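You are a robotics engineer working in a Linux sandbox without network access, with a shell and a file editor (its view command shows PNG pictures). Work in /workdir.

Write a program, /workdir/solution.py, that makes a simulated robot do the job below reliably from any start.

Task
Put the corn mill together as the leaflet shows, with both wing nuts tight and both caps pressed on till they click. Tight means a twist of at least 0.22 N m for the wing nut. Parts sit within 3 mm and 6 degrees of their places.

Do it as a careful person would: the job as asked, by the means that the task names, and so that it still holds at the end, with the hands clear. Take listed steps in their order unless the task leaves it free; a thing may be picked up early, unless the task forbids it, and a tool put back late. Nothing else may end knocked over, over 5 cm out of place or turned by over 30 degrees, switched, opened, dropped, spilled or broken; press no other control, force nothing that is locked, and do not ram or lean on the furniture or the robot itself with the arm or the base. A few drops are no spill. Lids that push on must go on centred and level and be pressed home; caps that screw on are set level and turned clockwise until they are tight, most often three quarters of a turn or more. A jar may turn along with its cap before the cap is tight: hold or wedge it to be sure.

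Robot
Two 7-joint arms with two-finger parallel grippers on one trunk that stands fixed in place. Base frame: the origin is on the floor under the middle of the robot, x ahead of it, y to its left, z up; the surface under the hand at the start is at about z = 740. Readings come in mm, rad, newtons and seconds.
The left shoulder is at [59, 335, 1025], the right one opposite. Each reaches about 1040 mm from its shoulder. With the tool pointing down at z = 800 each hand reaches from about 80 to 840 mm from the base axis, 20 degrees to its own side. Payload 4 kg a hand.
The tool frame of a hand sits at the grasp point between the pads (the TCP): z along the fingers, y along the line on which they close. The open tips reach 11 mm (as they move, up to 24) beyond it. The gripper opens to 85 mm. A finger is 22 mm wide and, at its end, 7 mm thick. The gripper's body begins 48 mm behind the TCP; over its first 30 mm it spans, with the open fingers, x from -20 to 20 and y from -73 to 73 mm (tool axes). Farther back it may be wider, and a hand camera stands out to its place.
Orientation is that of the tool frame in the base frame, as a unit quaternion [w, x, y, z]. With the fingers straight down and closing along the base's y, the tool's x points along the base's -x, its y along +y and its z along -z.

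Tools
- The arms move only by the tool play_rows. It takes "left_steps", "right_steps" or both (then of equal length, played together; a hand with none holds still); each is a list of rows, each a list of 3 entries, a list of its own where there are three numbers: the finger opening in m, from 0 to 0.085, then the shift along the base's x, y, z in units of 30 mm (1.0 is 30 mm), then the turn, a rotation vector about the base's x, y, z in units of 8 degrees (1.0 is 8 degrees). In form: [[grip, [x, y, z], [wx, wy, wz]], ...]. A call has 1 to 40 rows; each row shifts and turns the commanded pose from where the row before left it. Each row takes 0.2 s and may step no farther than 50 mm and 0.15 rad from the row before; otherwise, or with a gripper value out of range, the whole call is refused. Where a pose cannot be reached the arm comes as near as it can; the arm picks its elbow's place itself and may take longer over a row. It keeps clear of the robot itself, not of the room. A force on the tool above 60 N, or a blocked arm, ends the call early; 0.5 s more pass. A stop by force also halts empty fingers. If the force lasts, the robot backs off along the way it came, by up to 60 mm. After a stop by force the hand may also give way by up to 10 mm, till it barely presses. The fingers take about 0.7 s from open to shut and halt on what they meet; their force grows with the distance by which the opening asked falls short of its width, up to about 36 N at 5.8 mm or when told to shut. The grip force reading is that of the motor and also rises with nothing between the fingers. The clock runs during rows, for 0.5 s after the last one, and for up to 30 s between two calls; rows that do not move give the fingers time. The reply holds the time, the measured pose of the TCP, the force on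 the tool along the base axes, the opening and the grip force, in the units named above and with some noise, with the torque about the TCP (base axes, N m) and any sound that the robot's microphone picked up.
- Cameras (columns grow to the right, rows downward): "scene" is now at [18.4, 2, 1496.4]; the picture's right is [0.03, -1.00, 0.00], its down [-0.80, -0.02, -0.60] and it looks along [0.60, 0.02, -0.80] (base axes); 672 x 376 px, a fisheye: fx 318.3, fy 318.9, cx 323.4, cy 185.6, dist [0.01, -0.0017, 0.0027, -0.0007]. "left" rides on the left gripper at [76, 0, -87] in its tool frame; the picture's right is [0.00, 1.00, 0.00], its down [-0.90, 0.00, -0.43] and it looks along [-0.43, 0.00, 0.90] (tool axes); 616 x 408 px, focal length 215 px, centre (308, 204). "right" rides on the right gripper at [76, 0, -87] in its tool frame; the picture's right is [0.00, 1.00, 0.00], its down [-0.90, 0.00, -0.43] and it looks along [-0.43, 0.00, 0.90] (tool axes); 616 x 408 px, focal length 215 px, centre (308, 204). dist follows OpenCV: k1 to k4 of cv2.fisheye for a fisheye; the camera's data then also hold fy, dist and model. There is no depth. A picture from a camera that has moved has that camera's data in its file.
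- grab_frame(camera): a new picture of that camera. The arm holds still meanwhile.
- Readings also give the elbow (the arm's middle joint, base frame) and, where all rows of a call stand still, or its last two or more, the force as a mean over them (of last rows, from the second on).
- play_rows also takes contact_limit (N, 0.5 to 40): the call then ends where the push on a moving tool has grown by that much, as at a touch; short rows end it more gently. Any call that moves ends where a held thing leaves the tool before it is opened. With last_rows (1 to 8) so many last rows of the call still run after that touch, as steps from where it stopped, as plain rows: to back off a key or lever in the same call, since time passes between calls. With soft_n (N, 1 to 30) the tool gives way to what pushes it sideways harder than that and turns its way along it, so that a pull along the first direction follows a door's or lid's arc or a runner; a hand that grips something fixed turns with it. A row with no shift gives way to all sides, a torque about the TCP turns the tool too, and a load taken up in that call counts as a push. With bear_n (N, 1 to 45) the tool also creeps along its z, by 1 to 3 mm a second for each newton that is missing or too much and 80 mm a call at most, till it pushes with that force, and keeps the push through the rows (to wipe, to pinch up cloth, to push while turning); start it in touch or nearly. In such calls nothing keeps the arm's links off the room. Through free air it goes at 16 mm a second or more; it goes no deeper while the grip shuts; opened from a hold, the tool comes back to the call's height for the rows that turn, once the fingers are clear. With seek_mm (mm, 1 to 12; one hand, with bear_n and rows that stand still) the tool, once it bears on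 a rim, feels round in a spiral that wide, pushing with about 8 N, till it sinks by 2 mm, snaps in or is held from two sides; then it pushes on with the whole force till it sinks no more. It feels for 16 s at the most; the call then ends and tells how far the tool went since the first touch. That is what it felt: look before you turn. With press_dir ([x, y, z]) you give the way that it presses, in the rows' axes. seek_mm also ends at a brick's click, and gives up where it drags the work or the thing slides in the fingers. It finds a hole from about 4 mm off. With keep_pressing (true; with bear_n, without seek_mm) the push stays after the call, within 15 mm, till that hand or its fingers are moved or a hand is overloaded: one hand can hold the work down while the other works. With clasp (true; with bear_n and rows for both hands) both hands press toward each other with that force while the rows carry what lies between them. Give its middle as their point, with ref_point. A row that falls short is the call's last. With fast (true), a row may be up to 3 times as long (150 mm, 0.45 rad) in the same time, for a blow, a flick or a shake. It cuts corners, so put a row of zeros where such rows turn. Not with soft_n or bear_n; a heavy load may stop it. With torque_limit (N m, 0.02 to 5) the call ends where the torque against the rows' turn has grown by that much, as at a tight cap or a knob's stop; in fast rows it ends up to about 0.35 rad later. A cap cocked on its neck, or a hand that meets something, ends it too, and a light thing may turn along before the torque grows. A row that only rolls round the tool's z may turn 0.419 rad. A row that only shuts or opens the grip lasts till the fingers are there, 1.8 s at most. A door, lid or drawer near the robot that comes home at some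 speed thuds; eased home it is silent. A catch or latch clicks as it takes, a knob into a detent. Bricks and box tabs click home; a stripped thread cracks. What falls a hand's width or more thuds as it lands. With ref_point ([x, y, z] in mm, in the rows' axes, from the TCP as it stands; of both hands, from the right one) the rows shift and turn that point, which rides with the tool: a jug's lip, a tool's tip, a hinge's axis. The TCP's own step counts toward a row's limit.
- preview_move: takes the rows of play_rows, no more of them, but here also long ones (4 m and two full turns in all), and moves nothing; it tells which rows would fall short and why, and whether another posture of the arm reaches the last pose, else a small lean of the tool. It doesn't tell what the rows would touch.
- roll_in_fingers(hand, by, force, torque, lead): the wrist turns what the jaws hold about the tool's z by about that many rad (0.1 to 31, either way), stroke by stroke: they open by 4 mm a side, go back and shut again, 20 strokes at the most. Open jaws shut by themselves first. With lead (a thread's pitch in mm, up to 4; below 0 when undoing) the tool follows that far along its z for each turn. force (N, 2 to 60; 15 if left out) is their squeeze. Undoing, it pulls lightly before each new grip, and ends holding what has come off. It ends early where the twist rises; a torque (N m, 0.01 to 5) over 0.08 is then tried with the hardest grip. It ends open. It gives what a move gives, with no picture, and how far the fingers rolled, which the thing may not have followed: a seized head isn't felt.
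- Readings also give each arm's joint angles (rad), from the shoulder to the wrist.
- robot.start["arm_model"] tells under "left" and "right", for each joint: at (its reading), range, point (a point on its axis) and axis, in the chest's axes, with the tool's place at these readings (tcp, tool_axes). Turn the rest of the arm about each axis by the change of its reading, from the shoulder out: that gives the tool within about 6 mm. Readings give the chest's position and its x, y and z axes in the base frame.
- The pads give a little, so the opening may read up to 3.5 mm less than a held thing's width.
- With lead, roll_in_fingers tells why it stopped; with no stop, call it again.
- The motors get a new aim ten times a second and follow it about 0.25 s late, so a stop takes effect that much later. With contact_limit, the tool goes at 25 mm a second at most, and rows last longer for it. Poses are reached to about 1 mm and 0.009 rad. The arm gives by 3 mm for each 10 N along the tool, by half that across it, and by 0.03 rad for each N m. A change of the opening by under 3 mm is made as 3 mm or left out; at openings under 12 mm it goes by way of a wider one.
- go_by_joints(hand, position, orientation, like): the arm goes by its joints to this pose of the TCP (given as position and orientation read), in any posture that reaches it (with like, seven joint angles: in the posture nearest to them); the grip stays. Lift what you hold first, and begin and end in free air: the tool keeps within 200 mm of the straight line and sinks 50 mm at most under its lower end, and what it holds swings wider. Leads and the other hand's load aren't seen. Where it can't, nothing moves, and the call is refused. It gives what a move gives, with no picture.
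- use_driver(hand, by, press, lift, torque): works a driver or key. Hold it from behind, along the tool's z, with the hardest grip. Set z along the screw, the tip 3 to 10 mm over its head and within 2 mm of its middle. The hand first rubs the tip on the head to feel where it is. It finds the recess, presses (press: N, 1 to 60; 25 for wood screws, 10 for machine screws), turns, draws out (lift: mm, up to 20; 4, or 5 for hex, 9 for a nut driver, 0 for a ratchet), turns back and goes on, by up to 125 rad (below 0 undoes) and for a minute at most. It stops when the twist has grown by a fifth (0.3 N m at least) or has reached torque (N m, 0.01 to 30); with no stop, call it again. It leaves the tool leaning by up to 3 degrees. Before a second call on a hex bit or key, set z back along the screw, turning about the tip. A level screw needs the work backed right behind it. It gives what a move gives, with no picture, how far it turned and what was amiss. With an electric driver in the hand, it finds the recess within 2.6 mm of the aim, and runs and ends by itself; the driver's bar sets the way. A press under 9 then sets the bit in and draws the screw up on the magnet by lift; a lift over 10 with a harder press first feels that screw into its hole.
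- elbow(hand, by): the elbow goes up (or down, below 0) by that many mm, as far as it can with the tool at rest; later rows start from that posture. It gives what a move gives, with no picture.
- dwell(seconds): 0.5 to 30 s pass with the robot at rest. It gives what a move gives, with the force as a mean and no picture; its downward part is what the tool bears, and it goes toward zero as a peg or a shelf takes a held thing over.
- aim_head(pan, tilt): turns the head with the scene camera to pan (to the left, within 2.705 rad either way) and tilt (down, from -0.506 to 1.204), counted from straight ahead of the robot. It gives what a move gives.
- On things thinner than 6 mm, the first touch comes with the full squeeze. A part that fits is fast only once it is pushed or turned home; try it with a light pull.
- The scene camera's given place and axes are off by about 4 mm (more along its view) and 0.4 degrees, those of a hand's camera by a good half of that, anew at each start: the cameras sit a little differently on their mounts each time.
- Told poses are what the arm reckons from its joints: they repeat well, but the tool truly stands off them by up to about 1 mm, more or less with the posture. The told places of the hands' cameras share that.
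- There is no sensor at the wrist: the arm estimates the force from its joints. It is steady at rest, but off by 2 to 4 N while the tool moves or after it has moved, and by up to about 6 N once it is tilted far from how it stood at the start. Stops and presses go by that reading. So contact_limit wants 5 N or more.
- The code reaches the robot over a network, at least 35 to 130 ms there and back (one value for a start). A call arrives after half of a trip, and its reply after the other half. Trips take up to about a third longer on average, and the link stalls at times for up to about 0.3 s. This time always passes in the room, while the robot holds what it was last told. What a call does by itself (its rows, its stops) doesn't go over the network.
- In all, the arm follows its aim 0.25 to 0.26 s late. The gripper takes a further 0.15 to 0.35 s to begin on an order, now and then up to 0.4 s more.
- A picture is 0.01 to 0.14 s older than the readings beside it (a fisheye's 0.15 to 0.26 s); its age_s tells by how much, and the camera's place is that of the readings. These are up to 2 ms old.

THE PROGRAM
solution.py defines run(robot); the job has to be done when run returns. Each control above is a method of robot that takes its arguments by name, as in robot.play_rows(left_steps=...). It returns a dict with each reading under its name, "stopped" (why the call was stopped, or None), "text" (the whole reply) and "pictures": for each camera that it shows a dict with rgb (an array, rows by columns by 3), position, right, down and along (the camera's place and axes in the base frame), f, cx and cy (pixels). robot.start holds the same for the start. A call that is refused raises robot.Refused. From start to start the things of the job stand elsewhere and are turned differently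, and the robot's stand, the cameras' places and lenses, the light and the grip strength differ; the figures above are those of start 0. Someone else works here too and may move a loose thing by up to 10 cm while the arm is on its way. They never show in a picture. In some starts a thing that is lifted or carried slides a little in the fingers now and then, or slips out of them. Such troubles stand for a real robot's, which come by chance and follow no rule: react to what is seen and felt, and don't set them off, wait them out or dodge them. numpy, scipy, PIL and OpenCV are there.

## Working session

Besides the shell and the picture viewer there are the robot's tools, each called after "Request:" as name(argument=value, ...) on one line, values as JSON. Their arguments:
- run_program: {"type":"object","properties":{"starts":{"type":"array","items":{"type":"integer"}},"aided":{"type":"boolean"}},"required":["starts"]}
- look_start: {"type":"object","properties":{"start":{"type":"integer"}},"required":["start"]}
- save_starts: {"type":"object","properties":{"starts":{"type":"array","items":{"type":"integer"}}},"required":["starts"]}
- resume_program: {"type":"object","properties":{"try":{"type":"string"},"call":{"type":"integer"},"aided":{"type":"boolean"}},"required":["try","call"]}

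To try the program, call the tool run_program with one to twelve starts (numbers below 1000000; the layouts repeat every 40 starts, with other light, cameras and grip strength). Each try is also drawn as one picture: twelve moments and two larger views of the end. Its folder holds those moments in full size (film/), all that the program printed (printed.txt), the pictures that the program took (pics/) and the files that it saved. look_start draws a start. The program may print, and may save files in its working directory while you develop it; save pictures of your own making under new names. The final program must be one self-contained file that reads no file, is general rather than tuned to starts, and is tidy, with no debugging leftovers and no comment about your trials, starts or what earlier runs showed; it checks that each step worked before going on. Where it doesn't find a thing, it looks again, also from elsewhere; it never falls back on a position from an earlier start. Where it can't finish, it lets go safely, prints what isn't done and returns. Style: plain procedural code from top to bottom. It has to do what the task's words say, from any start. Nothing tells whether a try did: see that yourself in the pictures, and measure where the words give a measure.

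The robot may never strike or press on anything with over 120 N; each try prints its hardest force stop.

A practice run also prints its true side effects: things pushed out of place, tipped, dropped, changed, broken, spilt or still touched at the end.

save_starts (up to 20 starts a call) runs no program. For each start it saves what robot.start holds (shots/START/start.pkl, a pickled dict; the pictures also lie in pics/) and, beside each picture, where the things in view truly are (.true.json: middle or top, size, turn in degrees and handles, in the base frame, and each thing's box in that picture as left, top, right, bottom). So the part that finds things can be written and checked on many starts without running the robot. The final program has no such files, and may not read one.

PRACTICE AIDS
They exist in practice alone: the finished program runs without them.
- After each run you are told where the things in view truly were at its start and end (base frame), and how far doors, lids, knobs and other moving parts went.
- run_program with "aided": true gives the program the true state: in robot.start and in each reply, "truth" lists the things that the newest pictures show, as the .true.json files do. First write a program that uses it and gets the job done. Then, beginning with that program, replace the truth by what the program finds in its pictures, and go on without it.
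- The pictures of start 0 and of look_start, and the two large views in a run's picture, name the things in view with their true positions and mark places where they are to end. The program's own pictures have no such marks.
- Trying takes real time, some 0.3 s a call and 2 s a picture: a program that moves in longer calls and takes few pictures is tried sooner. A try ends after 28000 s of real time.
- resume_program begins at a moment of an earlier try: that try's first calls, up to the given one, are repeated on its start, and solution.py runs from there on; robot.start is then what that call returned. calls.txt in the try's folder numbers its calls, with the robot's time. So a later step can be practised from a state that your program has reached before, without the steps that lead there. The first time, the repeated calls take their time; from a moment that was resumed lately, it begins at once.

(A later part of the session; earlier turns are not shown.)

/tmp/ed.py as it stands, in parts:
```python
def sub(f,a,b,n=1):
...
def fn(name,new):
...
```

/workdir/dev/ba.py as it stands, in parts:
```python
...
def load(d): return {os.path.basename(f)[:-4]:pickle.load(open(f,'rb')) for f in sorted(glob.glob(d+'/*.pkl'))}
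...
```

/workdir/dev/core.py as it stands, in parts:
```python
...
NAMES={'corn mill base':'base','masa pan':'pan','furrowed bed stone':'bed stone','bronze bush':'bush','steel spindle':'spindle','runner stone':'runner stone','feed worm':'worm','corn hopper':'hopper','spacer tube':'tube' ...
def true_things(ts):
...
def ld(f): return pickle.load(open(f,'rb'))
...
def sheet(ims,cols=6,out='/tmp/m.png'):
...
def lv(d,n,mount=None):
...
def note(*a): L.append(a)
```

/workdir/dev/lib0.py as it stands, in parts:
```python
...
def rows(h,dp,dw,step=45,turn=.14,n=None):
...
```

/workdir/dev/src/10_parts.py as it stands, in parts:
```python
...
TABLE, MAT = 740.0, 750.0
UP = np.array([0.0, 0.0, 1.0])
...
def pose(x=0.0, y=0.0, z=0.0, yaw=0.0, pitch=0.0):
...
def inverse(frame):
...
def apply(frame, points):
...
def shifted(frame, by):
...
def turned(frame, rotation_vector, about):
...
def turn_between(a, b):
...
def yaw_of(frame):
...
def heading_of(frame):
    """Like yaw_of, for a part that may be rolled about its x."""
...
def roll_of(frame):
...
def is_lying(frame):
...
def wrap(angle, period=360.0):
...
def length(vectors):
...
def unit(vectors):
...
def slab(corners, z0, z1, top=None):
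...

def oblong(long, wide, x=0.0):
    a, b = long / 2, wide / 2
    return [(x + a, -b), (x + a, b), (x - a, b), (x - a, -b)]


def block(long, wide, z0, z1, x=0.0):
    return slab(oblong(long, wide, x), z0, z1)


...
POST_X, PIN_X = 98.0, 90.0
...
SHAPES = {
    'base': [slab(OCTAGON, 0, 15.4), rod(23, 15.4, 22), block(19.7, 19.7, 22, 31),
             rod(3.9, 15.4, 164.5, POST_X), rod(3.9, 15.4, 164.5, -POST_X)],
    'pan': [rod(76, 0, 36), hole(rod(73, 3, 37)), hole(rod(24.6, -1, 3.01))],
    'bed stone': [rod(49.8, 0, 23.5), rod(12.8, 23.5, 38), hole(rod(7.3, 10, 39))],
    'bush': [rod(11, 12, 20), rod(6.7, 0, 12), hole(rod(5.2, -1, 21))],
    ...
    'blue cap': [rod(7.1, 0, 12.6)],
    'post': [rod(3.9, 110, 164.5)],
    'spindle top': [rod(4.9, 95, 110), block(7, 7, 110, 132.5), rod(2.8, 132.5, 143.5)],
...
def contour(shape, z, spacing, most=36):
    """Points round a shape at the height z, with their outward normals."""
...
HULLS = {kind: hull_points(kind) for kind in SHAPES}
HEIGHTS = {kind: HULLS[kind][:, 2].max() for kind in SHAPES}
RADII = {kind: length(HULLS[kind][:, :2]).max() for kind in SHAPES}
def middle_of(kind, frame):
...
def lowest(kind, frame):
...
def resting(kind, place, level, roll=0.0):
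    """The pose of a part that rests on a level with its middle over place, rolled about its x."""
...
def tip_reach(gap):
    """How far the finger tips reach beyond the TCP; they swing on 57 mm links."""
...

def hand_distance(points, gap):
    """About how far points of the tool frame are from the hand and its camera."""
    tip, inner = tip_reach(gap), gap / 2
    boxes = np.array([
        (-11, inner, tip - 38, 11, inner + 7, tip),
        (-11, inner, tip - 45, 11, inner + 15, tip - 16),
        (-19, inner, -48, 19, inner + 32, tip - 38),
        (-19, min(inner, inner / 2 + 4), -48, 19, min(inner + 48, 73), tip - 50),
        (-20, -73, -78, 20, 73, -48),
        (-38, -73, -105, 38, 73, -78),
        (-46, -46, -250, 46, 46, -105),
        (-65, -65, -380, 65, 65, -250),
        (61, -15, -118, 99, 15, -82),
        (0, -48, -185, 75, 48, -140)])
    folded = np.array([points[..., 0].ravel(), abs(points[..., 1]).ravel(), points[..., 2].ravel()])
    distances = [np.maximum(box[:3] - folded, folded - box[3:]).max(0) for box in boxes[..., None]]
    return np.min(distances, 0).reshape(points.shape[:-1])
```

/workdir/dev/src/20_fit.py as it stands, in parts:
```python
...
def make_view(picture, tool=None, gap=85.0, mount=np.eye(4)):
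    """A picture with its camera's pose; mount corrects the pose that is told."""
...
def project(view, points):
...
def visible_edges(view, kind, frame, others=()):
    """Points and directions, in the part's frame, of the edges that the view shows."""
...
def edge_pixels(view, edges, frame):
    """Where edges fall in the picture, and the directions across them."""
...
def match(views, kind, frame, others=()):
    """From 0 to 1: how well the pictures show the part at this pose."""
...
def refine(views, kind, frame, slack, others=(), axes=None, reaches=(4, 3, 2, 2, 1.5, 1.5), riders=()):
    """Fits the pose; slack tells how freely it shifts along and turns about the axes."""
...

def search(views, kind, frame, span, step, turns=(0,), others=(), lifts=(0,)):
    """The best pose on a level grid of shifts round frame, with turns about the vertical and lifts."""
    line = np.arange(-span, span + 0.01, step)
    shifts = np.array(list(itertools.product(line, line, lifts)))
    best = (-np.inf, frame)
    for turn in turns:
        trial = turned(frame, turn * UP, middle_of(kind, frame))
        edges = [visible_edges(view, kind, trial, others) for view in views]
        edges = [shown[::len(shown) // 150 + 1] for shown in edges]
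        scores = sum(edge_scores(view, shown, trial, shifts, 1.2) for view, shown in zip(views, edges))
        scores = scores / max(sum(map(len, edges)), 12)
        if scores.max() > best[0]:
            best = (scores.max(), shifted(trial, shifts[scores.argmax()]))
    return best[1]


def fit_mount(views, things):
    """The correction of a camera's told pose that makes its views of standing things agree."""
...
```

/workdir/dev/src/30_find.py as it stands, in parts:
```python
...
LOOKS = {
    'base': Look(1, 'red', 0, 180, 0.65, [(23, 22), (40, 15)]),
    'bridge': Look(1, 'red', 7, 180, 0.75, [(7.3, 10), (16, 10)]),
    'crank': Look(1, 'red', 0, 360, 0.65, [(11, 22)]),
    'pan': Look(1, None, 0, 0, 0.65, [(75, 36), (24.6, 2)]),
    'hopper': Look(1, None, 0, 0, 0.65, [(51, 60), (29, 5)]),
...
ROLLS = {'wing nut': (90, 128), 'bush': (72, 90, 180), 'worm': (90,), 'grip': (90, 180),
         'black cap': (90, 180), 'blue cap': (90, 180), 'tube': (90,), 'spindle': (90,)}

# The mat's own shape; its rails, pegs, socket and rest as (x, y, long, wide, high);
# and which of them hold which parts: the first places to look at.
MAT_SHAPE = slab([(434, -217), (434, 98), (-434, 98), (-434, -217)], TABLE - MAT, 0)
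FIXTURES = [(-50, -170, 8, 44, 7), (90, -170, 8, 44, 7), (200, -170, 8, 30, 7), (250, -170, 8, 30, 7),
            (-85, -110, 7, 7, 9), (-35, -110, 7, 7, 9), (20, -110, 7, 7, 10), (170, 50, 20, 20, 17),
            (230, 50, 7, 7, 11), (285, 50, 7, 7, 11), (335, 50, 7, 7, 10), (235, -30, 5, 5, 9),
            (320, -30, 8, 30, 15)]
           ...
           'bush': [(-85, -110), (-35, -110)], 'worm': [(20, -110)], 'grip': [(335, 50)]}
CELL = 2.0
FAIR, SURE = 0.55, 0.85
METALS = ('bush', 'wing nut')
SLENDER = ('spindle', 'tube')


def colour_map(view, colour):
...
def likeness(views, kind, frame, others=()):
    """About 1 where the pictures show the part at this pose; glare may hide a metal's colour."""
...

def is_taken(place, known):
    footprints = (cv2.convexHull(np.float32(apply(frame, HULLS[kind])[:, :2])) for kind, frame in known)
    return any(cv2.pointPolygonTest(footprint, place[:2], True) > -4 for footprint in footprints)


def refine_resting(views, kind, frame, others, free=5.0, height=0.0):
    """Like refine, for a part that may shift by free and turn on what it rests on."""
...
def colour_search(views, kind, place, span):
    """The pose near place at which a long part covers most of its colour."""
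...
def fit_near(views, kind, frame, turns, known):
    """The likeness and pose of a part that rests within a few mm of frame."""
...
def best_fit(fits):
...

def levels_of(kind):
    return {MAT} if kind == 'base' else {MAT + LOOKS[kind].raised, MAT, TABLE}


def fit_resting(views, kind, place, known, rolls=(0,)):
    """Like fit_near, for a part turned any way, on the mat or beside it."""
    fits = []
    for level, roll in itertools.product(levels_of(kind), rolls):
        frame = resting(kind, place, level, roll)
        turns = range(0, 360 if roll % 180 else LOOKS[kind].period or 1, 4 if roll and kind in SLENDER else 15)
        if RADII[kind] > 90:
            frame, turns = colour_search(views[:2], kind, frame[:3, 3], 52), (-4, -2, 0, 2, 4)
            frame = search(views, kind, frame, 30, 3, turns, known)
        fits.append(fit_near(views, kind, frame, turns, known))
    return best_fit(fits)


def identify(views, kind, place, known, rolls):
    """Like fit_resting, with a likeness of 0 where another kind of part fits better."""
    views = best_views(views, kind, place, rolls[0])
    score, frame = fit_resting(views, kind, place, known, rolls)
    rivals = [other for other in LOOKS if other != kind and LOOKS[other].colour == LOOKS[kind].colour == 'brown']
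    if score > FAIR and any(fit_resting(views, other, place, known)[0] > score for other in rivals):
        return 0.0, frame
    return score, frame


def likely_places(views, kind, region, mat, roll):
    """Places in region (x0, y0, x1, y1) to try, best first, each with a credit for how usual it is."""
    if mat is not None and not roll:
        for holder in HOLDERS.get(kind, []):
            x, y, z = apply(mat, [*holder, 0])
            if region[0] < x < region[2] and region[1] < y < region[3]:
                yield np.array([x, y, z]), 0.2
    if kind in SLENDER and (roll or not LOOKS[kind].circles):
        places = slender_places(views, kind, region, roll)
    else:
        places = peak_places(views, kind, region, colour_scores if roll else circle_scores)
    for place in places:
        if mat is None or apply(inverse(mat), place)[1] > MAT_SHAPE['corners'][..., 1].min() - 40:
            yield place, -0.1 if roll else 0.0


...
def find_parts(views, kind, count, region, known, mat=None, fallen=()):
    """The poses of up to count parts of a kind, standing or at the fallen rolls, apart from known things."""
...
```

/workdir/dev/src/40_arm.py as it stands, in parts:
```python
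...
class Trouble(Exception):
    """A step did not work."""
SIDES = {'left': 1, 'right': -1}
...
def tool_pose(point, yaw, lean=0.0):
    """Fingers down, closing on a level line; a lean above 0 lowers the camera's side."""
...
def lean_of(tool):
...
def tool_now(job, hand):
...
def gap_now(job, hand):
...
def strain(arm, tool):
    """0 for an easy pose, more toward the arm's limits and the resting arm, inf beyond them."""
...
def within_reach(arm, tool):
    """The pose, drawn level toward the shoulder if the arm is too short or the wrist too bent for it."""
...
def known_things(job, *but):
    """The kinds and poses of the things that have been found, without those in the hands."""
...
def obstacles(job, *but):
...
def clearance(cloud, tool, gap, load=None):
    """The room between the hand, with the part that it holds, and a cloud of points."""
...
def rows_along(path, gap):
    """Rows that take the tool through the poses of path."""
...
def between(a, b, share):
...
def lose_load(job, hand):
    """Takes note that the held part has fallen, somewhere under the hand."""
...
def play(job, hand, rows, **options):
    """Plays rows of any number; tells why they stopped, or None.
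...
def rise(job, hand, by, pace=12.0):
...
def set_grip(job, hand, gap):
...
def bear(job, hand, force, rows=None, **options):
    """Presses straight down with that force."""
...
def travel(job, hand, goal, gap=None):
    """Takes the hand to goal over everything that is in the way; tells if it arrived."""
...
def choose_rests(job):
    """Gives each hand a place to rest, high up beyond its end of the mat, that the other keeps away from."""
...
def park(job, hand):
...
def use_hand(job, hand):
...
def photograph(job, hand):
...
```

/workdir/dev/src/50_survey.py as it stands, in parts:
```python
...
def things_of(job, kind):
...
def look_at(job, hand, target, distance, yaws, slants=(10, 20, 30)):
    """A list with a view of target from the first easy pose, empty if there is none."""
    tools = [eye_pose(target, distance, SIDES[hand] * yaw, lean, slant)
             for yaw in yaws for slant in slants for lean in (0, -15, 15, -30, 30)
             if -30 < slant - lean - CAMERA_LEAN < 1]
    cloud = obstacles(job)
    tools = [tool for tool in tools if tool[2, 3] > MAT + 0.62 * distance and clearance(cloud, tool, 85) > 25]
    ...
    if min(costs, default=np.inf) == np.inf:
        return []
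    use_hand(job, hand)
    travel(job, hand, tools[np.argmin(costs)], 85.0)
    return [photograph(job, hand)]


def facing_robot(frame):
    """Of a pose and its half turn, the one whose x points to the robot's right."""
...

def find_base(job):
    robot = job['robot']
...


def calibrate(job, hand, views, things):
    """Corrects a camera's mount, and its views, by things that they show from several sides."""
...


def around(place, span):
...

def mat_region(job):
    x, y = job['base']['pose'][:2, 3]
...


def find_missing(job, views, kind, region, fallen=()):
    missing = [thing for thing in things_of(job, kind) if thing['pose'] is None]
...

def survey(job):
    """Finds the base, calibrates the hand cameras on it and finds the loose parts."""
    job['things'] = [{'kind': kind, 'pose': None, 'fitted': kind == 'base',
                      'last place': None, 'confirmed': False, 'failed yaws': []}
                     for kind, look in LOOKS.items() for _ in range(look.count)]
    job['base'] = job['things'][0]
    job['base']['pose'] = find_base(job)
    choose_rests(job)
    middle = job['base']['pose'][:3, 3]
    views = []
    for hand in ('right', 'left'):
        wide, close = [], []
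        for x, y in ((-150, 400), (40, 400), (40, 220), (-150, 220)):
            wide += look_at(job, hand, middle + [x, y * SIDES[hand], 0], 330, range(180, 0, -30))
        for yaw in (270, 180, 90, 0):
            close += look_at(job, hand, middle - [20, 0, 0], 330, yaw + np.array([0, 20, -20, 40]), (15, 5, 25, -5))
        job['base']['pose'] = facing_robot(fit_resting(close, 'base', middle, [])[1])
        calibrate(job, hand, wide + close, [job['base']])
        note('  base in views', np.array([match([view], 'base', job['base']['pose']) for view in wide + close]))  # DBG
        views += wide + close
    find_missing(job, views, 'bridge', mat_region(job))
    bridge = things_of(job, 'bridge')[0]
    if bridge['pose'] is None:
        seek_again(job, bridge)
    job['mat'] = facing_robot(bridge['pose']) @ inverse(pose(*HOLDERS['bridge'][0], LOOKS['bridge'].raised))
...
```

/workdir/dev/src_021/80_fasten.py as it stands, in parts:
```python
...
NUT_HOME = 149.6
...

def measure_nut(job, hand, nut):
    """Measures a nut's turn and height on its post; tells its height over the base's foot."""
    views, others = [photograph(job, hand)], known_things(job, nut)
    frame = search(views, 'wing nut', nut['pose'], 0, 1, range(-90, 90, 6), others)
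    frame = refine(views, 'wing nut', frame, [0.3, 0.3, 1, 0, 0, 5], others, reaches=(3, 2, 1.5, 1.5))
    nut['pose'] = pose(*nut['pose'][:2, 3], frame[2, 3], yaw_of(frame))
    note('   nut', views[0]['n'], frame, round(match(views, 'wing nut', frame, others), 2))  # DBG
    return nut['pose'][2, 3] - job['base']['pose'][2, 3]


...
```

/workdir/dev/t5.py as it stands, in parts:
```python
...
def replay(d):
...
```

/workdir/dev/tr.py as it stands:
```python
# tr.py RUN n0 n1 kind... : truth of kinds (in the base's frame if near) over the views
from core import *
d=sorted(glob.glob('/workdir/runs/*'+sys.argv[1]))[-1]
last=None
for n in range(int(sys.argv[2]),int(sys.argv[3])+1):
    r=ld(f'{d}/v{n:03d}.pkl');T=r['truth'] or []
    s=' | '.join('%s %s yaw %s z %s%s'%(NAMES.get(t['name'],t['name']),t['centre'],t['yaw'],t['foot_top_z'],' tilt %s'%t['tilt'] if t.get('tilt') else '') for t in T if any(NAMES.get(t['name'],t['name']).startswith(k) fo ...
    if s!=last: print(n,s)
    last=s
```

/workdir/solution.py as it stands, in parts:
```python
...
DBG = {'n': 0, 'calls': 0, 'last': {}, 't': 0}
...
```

```bash
cd /workdir/dev; export OMP_NUM_THREADS=1; python3 tr.py 020_start6 1 17 wing; python3 tr.py 020_start10 1 17 wing; python3 - <<'E'
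from core import *
for s in range(20):
    ts=sum([json.load(open(f))['things'] for f in glob.glob(f'/workdir/shots/{s}/pics/*.true.json')],[])
    T=true_things(ts)
    br=[f for k,f in T if k=='bridge'][0]
    mat=facing_robot(br)@inverse(pose(20,-170,7))
    seen=set();out=[]
    for t in ts:
        key=(t['name'],tuple(t['centre']))
        if key in seen: continue
        seen.add(key)
        if NAMES.get(t['name']) in ('wing nut','black cap','blue cap') or t.get('tilt',0)>2:
            p=apply(inverse(mat),t['centre'])
            out.append('%s(%.0f,%.0f,z%s,t%s)'%(NAMES.get(t['name'],t['name'])[:5],p[0],p[1],t['foot_top_z'][0],t.get('tilt')))
    print(s,mat[:2,3].round(),round(yaw_of(mat)),' '.join(out))
E
```

```text
1 
1 
0 [671.  63.] -86 
1 [504.   4.] -96 
2 [519. 127.] -85 
3 [643.  62.] -89 
4 [463. 149.] -87 
5 [584.  99.] -90 
6 [496.  90.] -88 bush(32,-108,z749.0,t8)
7 [526.  88.] -94 
8 [562. 159.] -87 
9 [484.  95.] -89 wing (382,-87,z750.0,t0) wing (399,10,z750.0,t0)
10 [572.  55.] -97 
11 [556. 190.] -84 
12 [500. -10.] -92 
13 [576.  63.] -92 
14 [667.  55.] -96 
15 [518. 102.] -85 
16 [580.  98.] -88 
17 [509.  40.] -95 
18 [579.  62.] -87 
19 [688.  78.] -94 Traceback (most recent call last):
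  File "/workdir/dev/tr.py", line 6, in <module>
    r=ld(f'{d}/v{n:03d}.pkl');T=r['truth'] or []
  File "/workdir/dev/core.py", line 12, in ld
    def ld(f): return pickle.load(open(f,'rb'))
                                  ~~~~^^^^^^^^
FileNotFoundError: [Errno 2] No such file or directory: '/workdir/runs/020_start6/v017.pkl'
Traceback (most recent call last):
  File "/workdir/dev/tr.py", line 6, in <module>
    r=ld(f'{d}/v{n:03d}.pkl');T=r['truth'] or []
  File "/workdir/dev/core.py", line 12, in ld
    def ld(f): return pickle.load(open(f,'rb'))
                                  ~~~~^^^^^^^^
FileNotFoundError: [Errno 2] No such file or directory: '/workdir/runs/020_start10/v017.pkl'
```

```bash
cd /workdir/dev; export OMP_NUM_THREADS=1; ls /workdir/runs/020_start6 /workdir/runs/020_start10 /workdir/runs/019_start10 /workdir/runs/007_start6 | tr '\n' ' '; V="wing nut" timeout 500 python3 - <<'E'
import t5
from core import *
import core
for r in ('020_start6','020_start10'):
    job=t5.replay('/workdir/runs/'+r)
    pickle.dump({k:v for k,v in job.items() if k not in('robot',)},open('/tmp/job_%s.pkl'%r,'wb'))
    for t in job['things']:
        if t['pose'] is not None and t['kind'] in ('wing nut','black cap','blue cap','bush'):
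            f=inverse(job['mat'])@t['pose'];print(t['kind'],middle_of(t['kind'],f),round(heading_of(f)),round(roll_of(f)),t['pose'][:3,3])
E
```

```text
/workdir/runs/007_start6: calls.txt film film.png pics printed.txt solution.py v001.pkl v002.pkl v003.pkl v004.pkl v005.pkl v006.pkl v007.pkl v008.pkl v009.pkl v010.pkl v011.pkl v012.pkl v013.pkl v014.pkl v015.pkl v016.pkl v017.pkl  /workdir/runs/019_start10: log.txt pics printed.txt solution.py v001.pkl v002.pkl v003.pkl v004.pkl v005.pkl v006.pkl v007.pkl v008.pkl v009.pkl v010.pkl v011.pkl v012.pkl v013.pkl v014.pkl v015.pkl v016.pkl  /workdir/runs/020_start10: calls.txt film film.png log.txt pics printed.txt solution.py v001.pkl v002.pkl v003.pkl v004.pkl v005.pkl v006.pkl v007.pkl v008.pkl v009.pkl v010.pkl v011.pkl v012.pkl v013.pkl v014.pkl v015.pkl v016.pkl  /workdir/runs/020_start6: calls.txt film film.png log.txt pics printed.txt solution.py v001.pkl v002.pkl v003.pkl v004.pkl v005.pkl v006.pkl v007.pkl v008.pkl v009.pkl v010.pkl v011.pkl v012.pkl v013.pkl v014.pkl v015.pkl v016.pkl Traceback (most recent call last):
  File "<stdin>", line 5, in <module>
  File "/workdir/dev/t5.py", line 17, in replay
    elif len(tr)<LOOKS[th['kind']].count and not any(length((f-th['pose'])[:3,3])<4 for f in tr): out.append('%s?%.2f'%(th['kind'],max(a[3] for a in L if a[0]=='   try' and a[1]==th['kind'] and length(a[4]-th['pose'][:3,3])<1)))
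                                                                                                                                   ~~~^^^^^^^^^^^^^^^^^^^^^^^^^^^^^^^^^^^^^^^^^^^^^^^^^^^^^^^^^^^^^^^^^^^^^^^^^^^^^^^^^^^^^^^^^^^^
  File "/workdir/dev/t5.py", line 17, in <genexpr>
    elif len(tr)<LOOKS[th['kind']].count and not any(length((f-th['pose'])[:3,3])<4 for f in tr): out.append('%s?%.2f'%(th['kind'],max(a[3] for a in L if a[0]=='   try' and a[1]==th['kind'] and length(a[4]-th['pose'][:3,3])<1)))
                                                                                                                                                                                                         ~~~~^~~~~~~~~~~~~~~~~
ValueError: operands could not be broadcast together with shapes (4,4) (3,) 
```

```bash
cd /workdir/dev; export OMP_NUM_THREADS=1; sed -i "s/length(a\[4\]-th\['pose'\]\[:3,3\])<1/length((a[4]-th['pose'])[:3,3])<1/" t5.py; cat > t7.py <<'E'
import t5
from core import *
import core
for r in sys.argv[1:]:
    job=t5.replay('/workdir/runs/'+r)
    pickle.dump({k:v for k,v in job.items() if k not in('robot',)},open('/tmp/job_%s.pkl'%r,'wb'))
    for t in job['things']:
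        if t['pose'] is not None and t['kind'] in ('wing nut','black cap','blue cap','bush'):
            f=inverse(job['mat'])@t['pose'];print(t['kind'],middle_of(t['kind'],f),round(heading_of(f)),round(roll_of(f)),t['pose'][:3,3])
E
(V="wing nut" timeout 500 python3 t7.py 020_start6 > /tmp/o1 2>&1 &  V="wing nut" timeout 500 python3 t7.py 020_start10 > /tmp/o2 2>&1; wait); cat /tmp/o1 /tmp/o2
```

```text
[('wing', 1.02), ('wing', 0.49), ('wing', 0.55), ('wing', 0.41), ('wing', 0.37), ('wing', 0.06), ('wing', 0.21), ('wing', 0.08), ('wing', 0.42), ('wing', 0.72), ('wing', 1.16)]
0_start6 blue cap?1.10 black cap?1.10 wing nut?1.16 wing nut?1.02 32 s 305 MB
blue cap [393.02 -63.4    6.3 ] 88 0 [ 448.45 -304.58  750.  ]
black cap [ 120.29 -131.45   -2.5 ] 88 0 [369.26 -34.87 740.  ]
bush [  33.29 -107.41   10.  ] 88 0 [389.7   53.05 750.  ]
bush [-152.06  -37.49   10.  ] 88 0 [451.95 241.11 750.  ]
wing nut [279.41 134.77  -2.15] 173 128 [ 634.04 -182.35  753.98]
wing nut [ 373.09 -120.18    9.9 ] -117 0 [ 390.9  -286.99  750.  ]
[('wing', 0.98), ('wing', 0.42), ('wing', 0.31), ('wing', 0.47), ('wing', 0.32), ('wing', 0.55), ('wing', 0.52), ('wing', 0.25), ('wing', 0.37), ('wing', 0.72), ('wing', 0.81), ('wing', 0.45), ('wing', 0.78), ('wing', 0.87)]
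_start10 blue cap?0.93 black cap?0.89 wing nut?0.98 wing nut?0.87 36 s 301 MB
blue cap [ 356.44 -157.26    6.3 ] 97 0 [ 375.65 -279.86  750.  ]
black cap [ 422.6  -168.08    7.5 ] 97 0 [ 357.32 -344.34  750.  ]
bush [ -35.11 -110.22   10.  ] 97 0 [467.24 103.73 750.  ]
bush [ -85.13 -110.22   10.  ] 97 0 [472.97 153.42 750.  ]
wing nut [368.98  -2.7    9.9 ] 109 0 [ 527.75 -310.02  750.  ]
wing nut [242.91  52.57   8.48] 23 90 [ 606.58 -188.26  758.51]
```

```bash
cd /workdir/dev; export OMP_NUM_THREADS=1; cat > t8.py <<'E'
# t8.py RUN n... : overlays of the replayed survey
from core import *
r=sys.argv[1];job=ld('/tmp/job_%s.pkl'%r);T=known_things(job);ims=[]
for n in sys.argv[2:]:
    v=lv('/workdir/runs/'+r,int(n));v=lv('/workdir/runs/'+r,int(n),job['mounts'][v['hand']])
    im=(np.clip(v['rgb']/np.percentile(v['rgb'],99.5),0,1)**.7*255).astype(np.uint8)[:,:,::-1].copy()
    for t in T:
        for u in edge_pixels(v,visible_edges(v,*t,[x for x in T if x is not t]),t[1])[0][::2]: cv2.circle(im,tuple((u*8).round().astype(int)),3,(255,255,0),-1,cv2.LINE_AA,3)
    P=[contour(MAT_SHAPE,0,3,300)[0]]+[contour(block(l,w,0,h),h,2)[0]+[x,y,0] for x,y,l,w,h in FIXTURES]
    for u in project(v,apply(job['mat'],np.vstack(P))):
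        if abs(u).max()<2000: cv2.circle(im,tuple((u*8).round().astype(int)),3,(255,0,255),-1,cv2.LINE_AA,3)
    ims.append(im[:300])
sheet(ims,2)
E
python3 t8.py 020_start6 1 2 3 4 6 12
```

```text
(no output)
```

View /tmp/m.png

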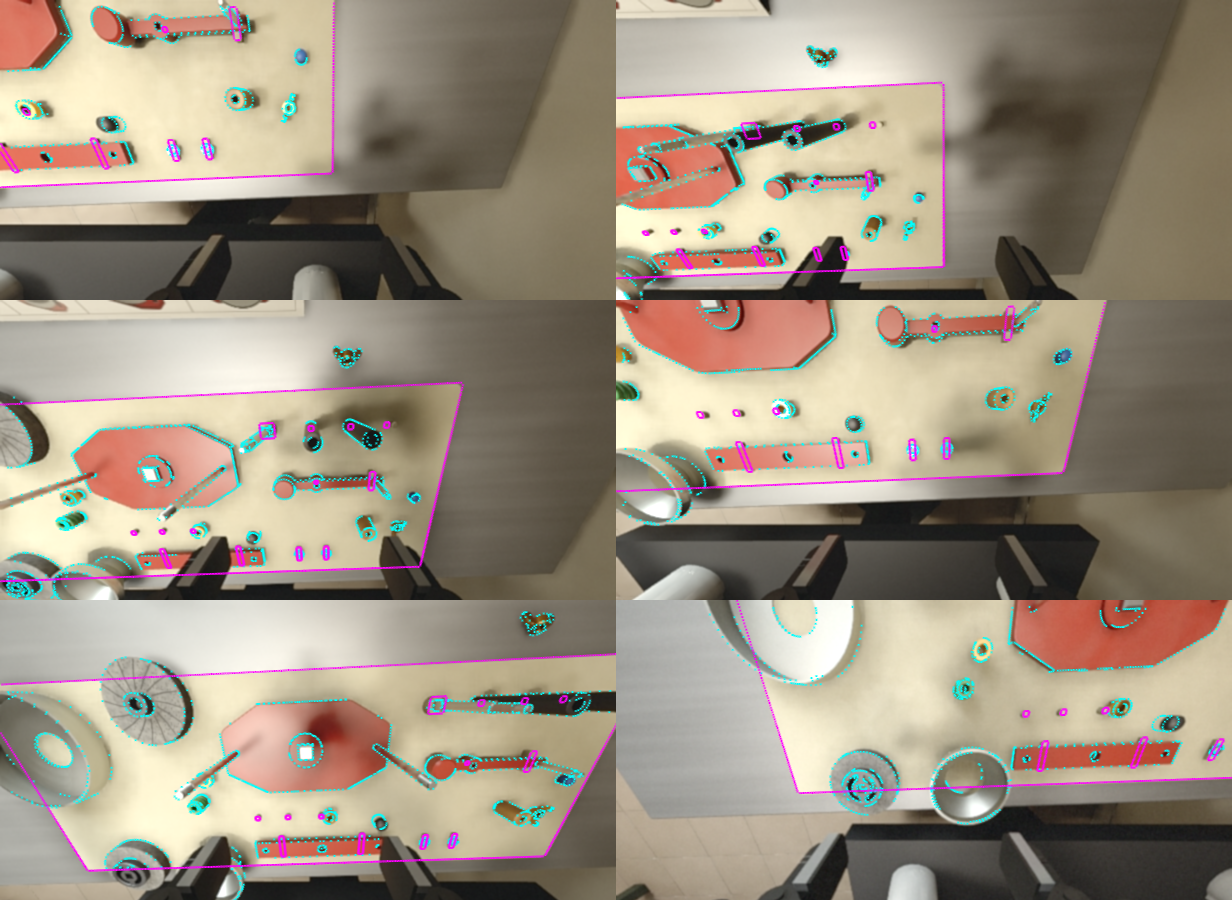

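```bash
cd /workdir/dev; export OMP_NUM_THREADS=1; python3 - <<'E'
from ed import *
sub('10',"""def oblong(long, wide, x=0.0):
    a, b = long / 2, wide / 2
    return [(x + a, -b), (x + a, b), (x - a, b), (x - a, -b)]


def block(long, wide, z0, z1, x=0.0):
    return slab(oblong(long, wide, x), z0, z1)
""","""def oblong(long, wide, x=0.0, y=0.0):
    a, b = long / 2, wide / 2
    return [(x + a, y - b), (x + a, y + b), (x - a, y + b), (x - a, y - b)]


def block(long, wide, z0, z1, x=0.0, y=0.0):
    return slab(oblong(long, wide, x, y), z0, z1)
""")
sub('10',"""    'post': [rod""","""    'mat': [block(868, 315, TABLE - MAT, 0, y=-59.5)],
    'post': [rod""")
fn('hand_distance','''
def hand_boxes(gap):
    """Boxes (x0, y0, z0, x1, y1, z1) round half of the hand and its camera, the finger tip first."""
    tip, inner = tip_reach(gap), gap / 2
    return np.array([
        (-11, inner, tip - 38, 11, inner + 7, tip),
        (-11, inner, tip - 45, 11, inner + 15, tip - 16),
        (-19, inner, -48, 19, inner + 32, tip - 38),
        (-19, min(inner, inner / 2 + 4), -48, 19, min(inner + 48, 73), tip - 50),
        (-20, -73, -78, 20, 73, -48),
        (-38, -73, -105, 38, 73, -78),
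        (-46, -46, -250, 46, 46, -105),
        (-65, -65, -380, 65, 65, -250),
        (61, -15, -118, 99, 15, -82),
        (0, -48, -185, 75, 48, -140)])


def hand_distance(points, gap):
    """About how far points of the tool frame are from the hand."""
    folded = np.array([points[..., 0].ravel(), abs(points[..., 1]).ravel(), points[..., 2].ravel()])
    distances = [np.maximum(box[:3] - folded, folded - box[3:]).max(0) for box in hand_boxes(gap)[..., None]]
    return np.min(distances, 0).reshape(points.shape[:-1])


def hand_depths(tool, gap):
    """The height of the lowest point of each of the hand's boxes."""
    return tool[2, 3] + (hand_boxes(gap).reshape(-1, 2, 3) * tool[2, :3]).min(1).sum(1)
''')
sub('20',"others=(), lifts=(0,)):","others=(), lifts=(0,), blur=1.2):")
sub('20',"shifts, 1.2) for view","shifts, blur) for view")
sub('30','''# The mat's own shape; its rails, pegs, socket and rest as (x, y, long, wide, high);
# and which of them hold which parts: the first places to look at.
MAT_SHAPE = slab([(434, -217), (434, 98), (-434, 98), (-434, -217)], TABLE - MAT, 0)
''','''# The mat's rails, pegs, socket and rest as (x, y, long, wide, high) in its own frame,
# and which of them are made for which parts: the first places to look at.
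''')
sub('30',"""CELL = 2.0
""","""MAT_CLOUD = np.vstack([contour(SHAPES['mat'][0], 0, 3, 300)[0],
                       *(contour(block(long, wide, 0, high, x, y), high, 2)[0] for x, y, long, wide, high in FIXTURES)])
CELL = 2.0
""")
fn('is_taken','''
def depth_within(place, kind, frame):
    """How far a place lies within a thing's footprint."""
    footprint = cv2.convexHull(np.float32(apply(frame, HULLS[kind])[:, :2]))
    return cv2.pointPolygonTest(footprint, (float(place[0]), float(place[1])), True)


def is_taken(place, known):
    return any(depth_within(place, *thing) > -4 for thing in known)
''')
fn('levels_of','''
def levels_at(kind, place, mat):
    """The heights at which a part may rest: on the mat or its rails, or on the table beside it."""
    depth = np.inf if mat is None else depth_within(place, 'mat', mat)
    return {level for level, possible in ((MAT, depth > -15), (MAT + LOOKS[kind].raised, depth > 0),
                                          (TABLE, depth < 10)) if possible}


def fit_askew(views, kind, fit, known):
    """The better of a fit and the same part raised or tipped, as it is when it rests on something."""
    if is_lying(fit[1]):
        return fit
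    slack = [4, 4, 4, 6, 6, 6 * bool(LOOKS[kind].period)]
    frame = refine(views, kind, fit[1], slack, known, pose(*middle_of(kind, fit[1])), (5, 4, 3, 3, 2, 2, 1.5))
    lift = abs(apply(frame, HULLS[kind]) - apply(fit[1], HULLS[kind]))[:, 2].max()
    score = likeness(views, kind, frame, known)
    note('      askew', kind, fit[0], score, lift, frame)  # DBG
    return (score, frame) if lift > 2.5 and score > fit[0] + 0.15 and lowest(kind, frame) > TABLE - 2 else fit
''')
fn('fit_resting','''
def fit_resting(views, kind, place, known, mat, rolls=(0,)):
    """Like fit_near, for a part turned any way, on the mat or beside it."""
    fits = []
    for level, roll in itertools.product(levels_at(kind, place, mat), rolls):
        frame = resting(kind, place, level, roll)
        turns = range(0, 360 if roll % 180 else LOOKS[kind].period or 1, 4 if roll and kind in SLENDER else 15)
        if RADII[kind] > 90:
            frame, turns = colour_search(views[:2], kind, frame[:3, 3], 52), (-4, -2, 0, 2, 4)
            frame = search(views, kind, frame, 30, 3, turns, known)
        fits.append(fit_near(views, kind, frame, turns, known))
    return best_fit(fits)
''')
sub('30',"def identify(views, kind, place, known, rolls):","def identify(views, kind, place, known, mat, rolls):")
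sub('30',"fit_resting(views, kind, place, known, rolls)\n    rivals","fit_resting(views, kind, place, known, mat, rolls)\n    rivals")
sub('30',"fit_resting(views, other, place, known)[0]","fit_resting(views, other, place, known, mat)[0]")
sub('30',"identify(views, kind, place, known, rolls)","identify(views, kind, place, known, mat, rolls)")
sub('30',"MAT_SHAPE['corners'][..., 1].min() - 40","HULLS['mat'][:, 1].min() - 40")
E
cat > t9.py <<'E'
from core import *
for d in sys.argv[1:]:
    d='/workdir/runs/'+d;job=ld(d+'/ck0.pkl')[0];views=[lv(d,n) for n in range(1,17)];views=[lv(d,v['n'],job['mounts'][v['hand']]) for v in views if v['call']<=ld(d+'/ck0.pkl')[2]]
    t=time.time();f=search(views[::2],'mat',job['base']['pose'],120,4,np.arange(-24,24.1,1.5),blur=2);g=refine(views,'mat',f,[5,5,0,0,0,2],reaches=(7,5,4,3,2,2))
    print(d[-8:],(inverse(job['mat'])@job['base']['pose'])[:2,3],round(yaw_of(job['base']['pose'])-yaw_of(job['mat'])),(f-job['mat'])[:2,3],(inverse(job['mat'])@g)[:2,3],round(yaw_of(g)-yaw_of(job['mat']),2),round(match(views,'mat',g),2),round(time.time()-t,1))
E
python3 t9.py $(cd ../runs; ls -d 021*)
```

```text
1_start0 [ 0.18 -0.31] 0 [-0.29 -0.2 ] [ 0.29 -0.54] -0.01 0.55 2.9
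_start13 [14.26 30.89] 5 [-1.59  0.74] [-0.29 -0.76] -0.0 0.59 3.1
_start19 [-3.25 52.21] -8 [ 0.31 -0.34] [ 0.39 -0.38] 0.08 0.45 2.6
1_start2 [-0.43 -0.19] 0 [-0.23  0.41] [-0.08 -0.7 ] 0.13 0.54 2.7
1_start3 [-0.17 -0.29] 0 [-0.29  0.17] [-0.45 -0.42] 0.06 0.62 2.9
1_start4 [-0.46 -0.17] 0 [-0.19  0.45] [-0.3  -0.67] 0.15 0.6 2.6
1_start5 [ 0.35 -0.21] 0 [-0.21 -0.35] [ 0.53 -0.55] -0.09 0.54 2.8
1_start7 [ 0.19 -0.17] 0 [-0.18 -0.18] [ 0.58 -0.81] -0.07 0.59 2.7
1_start8 [-1.22 41.36] 9 [ 1.25 -0.74] [ 0.37 -0.93] 0.06 0.57 3.0
1_start9 [-0.26 -0.42] 0 [-0.42  0.25] [-0.08 -0.61] 0.08 0.62 2.7
```

```bash
cd /workdir/dev; export OMP_NUM_THREADS=1; python3 - <<'E'
from ed import *
sub('10',"y=-59.5)","y=-60)")
sub('50',"travel(job, hand, tools[np.argmin(costs)], 85.0)","travel(job, hand, tools[np.argmin(costs)], None if job['loads'][hand] else 85.0)")
fn('calibrate','''
def calibrate(job, hand):
    """Corrects a camera's mount by looking at the base from all round; returns the views."""
    base = job['base']
    for _ in range(3):
        middle, views = base['pose'][:3, 3], []
        for yaw in (270, 180, 90, 0):
            views += look_at(job, hand, middle - [20, 0, 0], 330, yaw + np.array([0, 20, -20, 40]), (15, 5, 25, -5))
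        frame = facing_robot(fit_resting(views[::-1], 'base', middle, [], None)[1])
        mount, (base['pose'],) = fit_mount(views, [('base', frame)])
        for view in views:
            view['camera'] = view['camera'] @ mount
        matches = [match([view], 'base', base['pose']) for view in views]
        note('mount', hand, mount[:3, 3], turn_between(np.eye(4), mount), base['pose'], np.array(matches))  # DBG
        if len(views) > 1 and min(matches) > 0.25:
            job['mounts'][hand] = mount
            return views
        park(job, hand)
        base['pose'] = find_base(job, [])
    raise Trouble('the base of the mill cannot be measured')
''')
fn('find_base','''
def find_base(job, views):
    """The base's rough pose from the views, or from new ones of the head's camera."""
    robot = job['robot']
    for pan in (0.15, -0.3, 0.6, None):
        for frame in find_parts(views, 'base', 1, (250, -450, 950, 550), []):
            return facing_robot(frame)
        if pan is not None:
            robot.aim_head(pan=pan, tilt=0.95)
            views.append(make_view(robot.grab_frame(camera='scene')['pictures']['scene']))
    raise Trouble('the base of the mill is not in sight')
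''')
fn('mat_region','''
def find_mat(views, base):
    frame = search(views[::2], 'mat', base, 120, 4, np.arange(-30, 30.1, 1.5), blur=2)
    return refine(views, 'mat', frame, [5, 5, 0, 0, 0, 2], reaches=(7, 5, 4, 3, 2, 2))
''')
fn('find_missing','''
def find_things(job, views, things, region, fallen=()):
    """Gives things of one kind the poses that the views show in region."""
    frames = find_parts(views, things[0]['kind'], len(things), region, known_things(job), job['mat'], fallen)
    for thing, frame in zip(things, frames):
        thing['pose'] = frame
        note('found', thing['kind'], frame, middle_of(thing['kind'], inverse(job['mat']) @ frame))  # DBG
''')
fn('survey','''
def survey(job):
    """Finds the base, calibrates the hand cameras on it and finds the loose parts."""
    job['things'] = [{'kind': kind, 'pose': None, 'fitted': kind == 'base',
                      'last place': None, 'confirmed': False, 'misses': []}
                     for kind, look in LOOKS.items() for _ in range(look.count)]
    job['base'] = job['things'][0]
    pictures = job['robot'].start['pictures']
    job['base']['pose'] = find_base(job, [make_view(pictures['scene']),
                                          *(make_view(pictures[hand], tool_now(job, hand)) for hand in SIDES)])
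    choose_rests(job)
    views = []
    for hand in ('right', 'left'):
        middle, wide = job['base']['pose'][:3, 3], []
        for x, y in ((-150, 400), (40, 400), (40, 220), (-150, 220)):
            wide += look_at(job, hand, middle + [x, y * SIDES[hand], 0], 330, range(180, 0, -30))
        views += calibrate(job, hand)
        views += [dict(view, camera=view['camera'] @ job['mounts'][hand]) for view in wide]
    job['mat'] = find_mat(views, job['base']['pose'])
    outline = apply(job['mat'], HULLS['mat'])[:, :2]
    region = (*(outline.min(0) - 90), *(outline.max(0) + 90))
    for kind in list(LOOKS)[1:]:
        find_things(job, views, things_of(job, kind), region, () if kind in SLENDER else ROLLS.get(kind))
''')
E
grep -h "base in views" ../runs/02*/log.txt | tr '\n' ' '
cat > src/60_pick.py <<'E'


# ---------------------------------------------------------------- choosing a grasp

LEANS = (0, 10, -10, 20, -20, 30, -30, 38, -38)
STEEP_LEANS = (*LEANS, 25, 45, -45, -52, -59, -65)

# width: between the pads; low: of the finger tips over the part's foot; rim: how far from
# the axis a wall is gripped; yaws: the ways of gripping it (any, if there are none); skew:
# how far off these the pads still meet its hub; swing: how far it may have to be turned
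# either way till its square fits; along: how far from its foot a fallen part is gripped,
# with low counted from what it lies on.
Hold = collections.namedtuple('Hold', 'width low rim yaws skew swing along leans', defaults=(0, (), 0, 0, 0, LEANS))
HOLDS = {
    'pan': Hold(3.2, 12, rim=74.5),
    'bed stone': Hold(26, 25.5, swing=50),
    'bush': Hold(22, 13),
    'spindle': Hold(6.9, 113.5, yaws=(0, 90, 180, 270)),
    'runner stone': Hold(55, 25.5, swing=14),
    'worm': Hold(22, 8),
    'hopper': Hold(4.5, 45, rim=50.5),
    'tube': Hold(18, 96),
    'bridge': Hold(32, 0, yaws=(0, 180)),
    'washer': Hold(16, -5, yaws=(0, 180), leans=(0, 10, -10)),
    'wing nut': Hold(16.8, 2, yaws=(0, 180), skew=18),
    'crank': Hold(22, 5, yaws=(0, 180), skew=14, swing=10),
    'black cap': Hold(20.8, 3),
    'grip': Hold(24, 20),
    'blue cap': Hold(14.4, 3),
}
WING_TIPS = Hold(37, 11, yaws=(90, 270))
FLAT_WASHER = Hold(16, -1, along=1, leans=(0,))
FALLEN_GRIPS = {'wing nut': (37, 16), 'bush': (22, 17), 'worm': (22, 18), 'grip': (24, 28), 'tube': (18, 104),
                'spindle': (6.9, 121), 'black cap': (20.8, 13), 'blue cap': (14.4, 12)}

# yaw: against the part's own; side: picks a bowl's wall, or an edge of the pads; gap: on the way in.
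Grasp = collections.namedtuple('Grasp', 'hand hold yaw lean side gap')


def holds_of(kind, frame):
    """The holds that suit a part as it rests, the best first."""
    if is_lying(frame):
        width, along = FALLEN_GRIPS[kind]
        return [Hold(width, 1, yaws=(90, 270), along=along, leans=STEEP_LEANS)]
    if kind == 'washer' and lowest(kind, frame) < MAT + 3.5:
        return [FLAT_WASHER]
    return [HOLDS[kind], WING_TIPS] if kind == 'wing nut' else [HOLDS[kind]]


def floor_of(kind, frame, hold):
    return lowest(kind, frame) if hold.along else frame[2, 3]


def grasp_pose(kind, frame, grasp):
    """The tool's pose for gripping a part that rests at frame."""
    hold, yaw, lean = grasp.hold, heading_of(frame) + grasp.yaw, np.radians(grasp.lean)
    height = hold.low + 6 * np.cos(lean) + 11 * abs(np.sin(lean))
    point = np.r_[apply(frame, (hold.along or height) * UP)[:2], floor_of(kind, frame, hold) + height]
    aside = [0, grasp.side * hold.rim, 0] if hold.rim else [6 * grasp.side + 3.6 * np.sign(lean), 0, 0]
    return tool_pose(point + apply(pose(yaw=yaw), aside), yaw, grasp.lean) @ pose(z=6 - tip_reach(hold.width))


def grasps_of(job, thing):
    """All ways to grip a part, each with a cost of its own, the cheapest first."""
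    kind, frame, ways = thing['kind'], thing['pose'], []
    own = heading_of(frame)
    first = 0 if LOOKS[kind].period or is_lying(frame) else yaw_of(job['mat']) + 90 - own
    for rank, hold in enumerate(holds_of(kind, frame)):
        for hand, yaw, skew in itertools.product(SIDES, hold.yaws or range(0, 360, 15), {-hold.skew, 0, hold.skew}):
            yaw += first + skew
            cost = 3 * rank + 0.4 * (hand != job['at work']) + abs(skew) / 10
            cost += 10 * abs(frame[:3, 2] @ pose(yaw=own + yaw)[:3, 1])
            cost += sum(3 * (abs(wrap(own + yaw - missed, period)) < 40)
                        for missed in thing['misses'] for period in (180, 360))
            for lean, margin in itertools.product(hold.leans, (20, 8)):
                sides = (1, -1) if hold.rim else (0,) if hold.yaws or hold.swing or lean else (0, 1, -1)
                more = (lean / 22) ** 2 + 20 / margin + 3 * (kind == 'spindle' and lean < 0)
                ways += [(cost + more + 2 * abs(side), Grasp(hand, hold, yaw, lean, side, hold.width + margin))
                         for side in sides]
    return sorted(ways)


def leaflet_cloud(job):
    """Points on the slope behind the mat where the leaflet may lean."""
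    along, high = np.mgrid[-400:400:20, 0:280:20].reshape(2, -1)
    return apply(job['mat'], np.c_[along, 125 + 0.55 * high, high])


def surroundings(job, thing, place, level):
    """The points of the mat and of the other things that are near a place and over a level."""
    cloud = np.vstack([obstacles(job, thing), apply(job['mat'], MAT_CLOUD)])
    return cloud[(cloud[:, 2] > level) & (length(cloud[:, :2] - place[:2]) < 340)]


def pose_cost(job, hand, tool, lift, gaps, cloud):
    """How awkward it is to come straight down to a pose from lift above it; inf if impossible."""
    arm = job['arms'][hand]
    if hand_depths(tool, gaps[0])[2:].min() < MAT + 4 or not -67 < lean_of(tool) < 47:
        return np.inf
    cost = max(strain(arm, tool), strain(arm, shifted(tool, lift * UP)))
    if cost == np.inf:
        return cost
    room = min(clearance(cloud, shifted(tool, up * UP), gap) for gap in gaps for up in (0, 25, 60))
    if room < 1.5:
        return np.inf
    return cost + 12 / room + max(0, 20 - clearance(leaflet_cloud(job), tool, max(gaps))) / 6


def spun(kind, frame, spin):
    return turned(frame, spin * UP, middle_of(kind, frame))


def seat_cost(job, hand, hold, tool, seat, lift, cloud):
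    """Like pose_cost, with room to turn the part to and fro on its seat."""
    tools = [turned(tool, turn * UP, seat[:3, 3]) for turn in {-hold.swing, 0, hold.swing}]
    return max(pose_cost(job, hand, tool, lift, [hold.width, hold.width + 12], cloud) for tool in tools)


def plan_grasp(job, thing, seat, key, lift):
    """The cost, grasp and end pose of the easiest way to bring a part down from lift over seat.

    There it may be spun by any multiple of key, or anyhow if that is 0.
    """
    kind, frame = thing['kind'], thing['pose']
    hold = holds_of(kind, frame)[0]
    here, there = (surroundings(job, thing, place[:3, 3], floor_of(kind, place, hold) + max(hold.low - 1, 1))
                   for place in (frame, seat))
    if kind == 'crank':
        here = np.vstack([here, apply(frame, HULLS[kind][HULLS[kind][:, 2] > 25])])
    ends = [spun(kind, seat, spin) for spin in range(0, 360, key or 15)]
    best, placing = (np.inf, None, None), {}
    for picking, grasp in grasps_of(job, thing):
        if picking >= best[0]:
            break
        hand, tool = grasp.hand, grasp_pose(kind, frame, grasp)
        picking += pose_cost(job, hand, tool, 60, [grasp.hold.width, grasp.gap], here)
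        for end in ends if picking < best[0] else []:
            final = end @ inverse(frame) @ tool
            name = (hand, grasp.hold, grasp.side, round(yaw_of(final) / 3), round(lean_of(final) / 2))
            if name not in placing:
                placing[name] = seat_cost(job, hand, grasp.hold, final, end, lift, there)
            cost = picking + placing[name] + abs(wrap(yaw_of(final) - yaw_of(tool))) / 900
            if cost < best[0]:
                best = (cost, grasp, end)
    note('   plan', kind, best[0], best[1] and best[1]._replace(hold=best[1].hold.width), best[2])  # DBG
    return best


# ---------------------------------------------------------------- picking a part

def seek_again(job, thing):
    """Looks for a part that is not where it was: round that place, then all over the mat."""
    kind, last = thing['kind'], thing['pose']
    if last is not None:
        thing['pose'], thing['last place'] = None, middle_of(kind, last)
    places = [apply(job['mat'], [x, y, 0]) for x in (380, 190, 0, -190, -380) for y in (-170, 40)]
    if thing['last place'] is not None:
        near = np.r_[thing['last place'][:2], MAT]
        places = [near, *sorted(places, key=lambda place: length(place - near))]
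    for place in places:
        hand = 'left' if place[1] > job['base']['pose'][1, 3] else 'right'
        views = []
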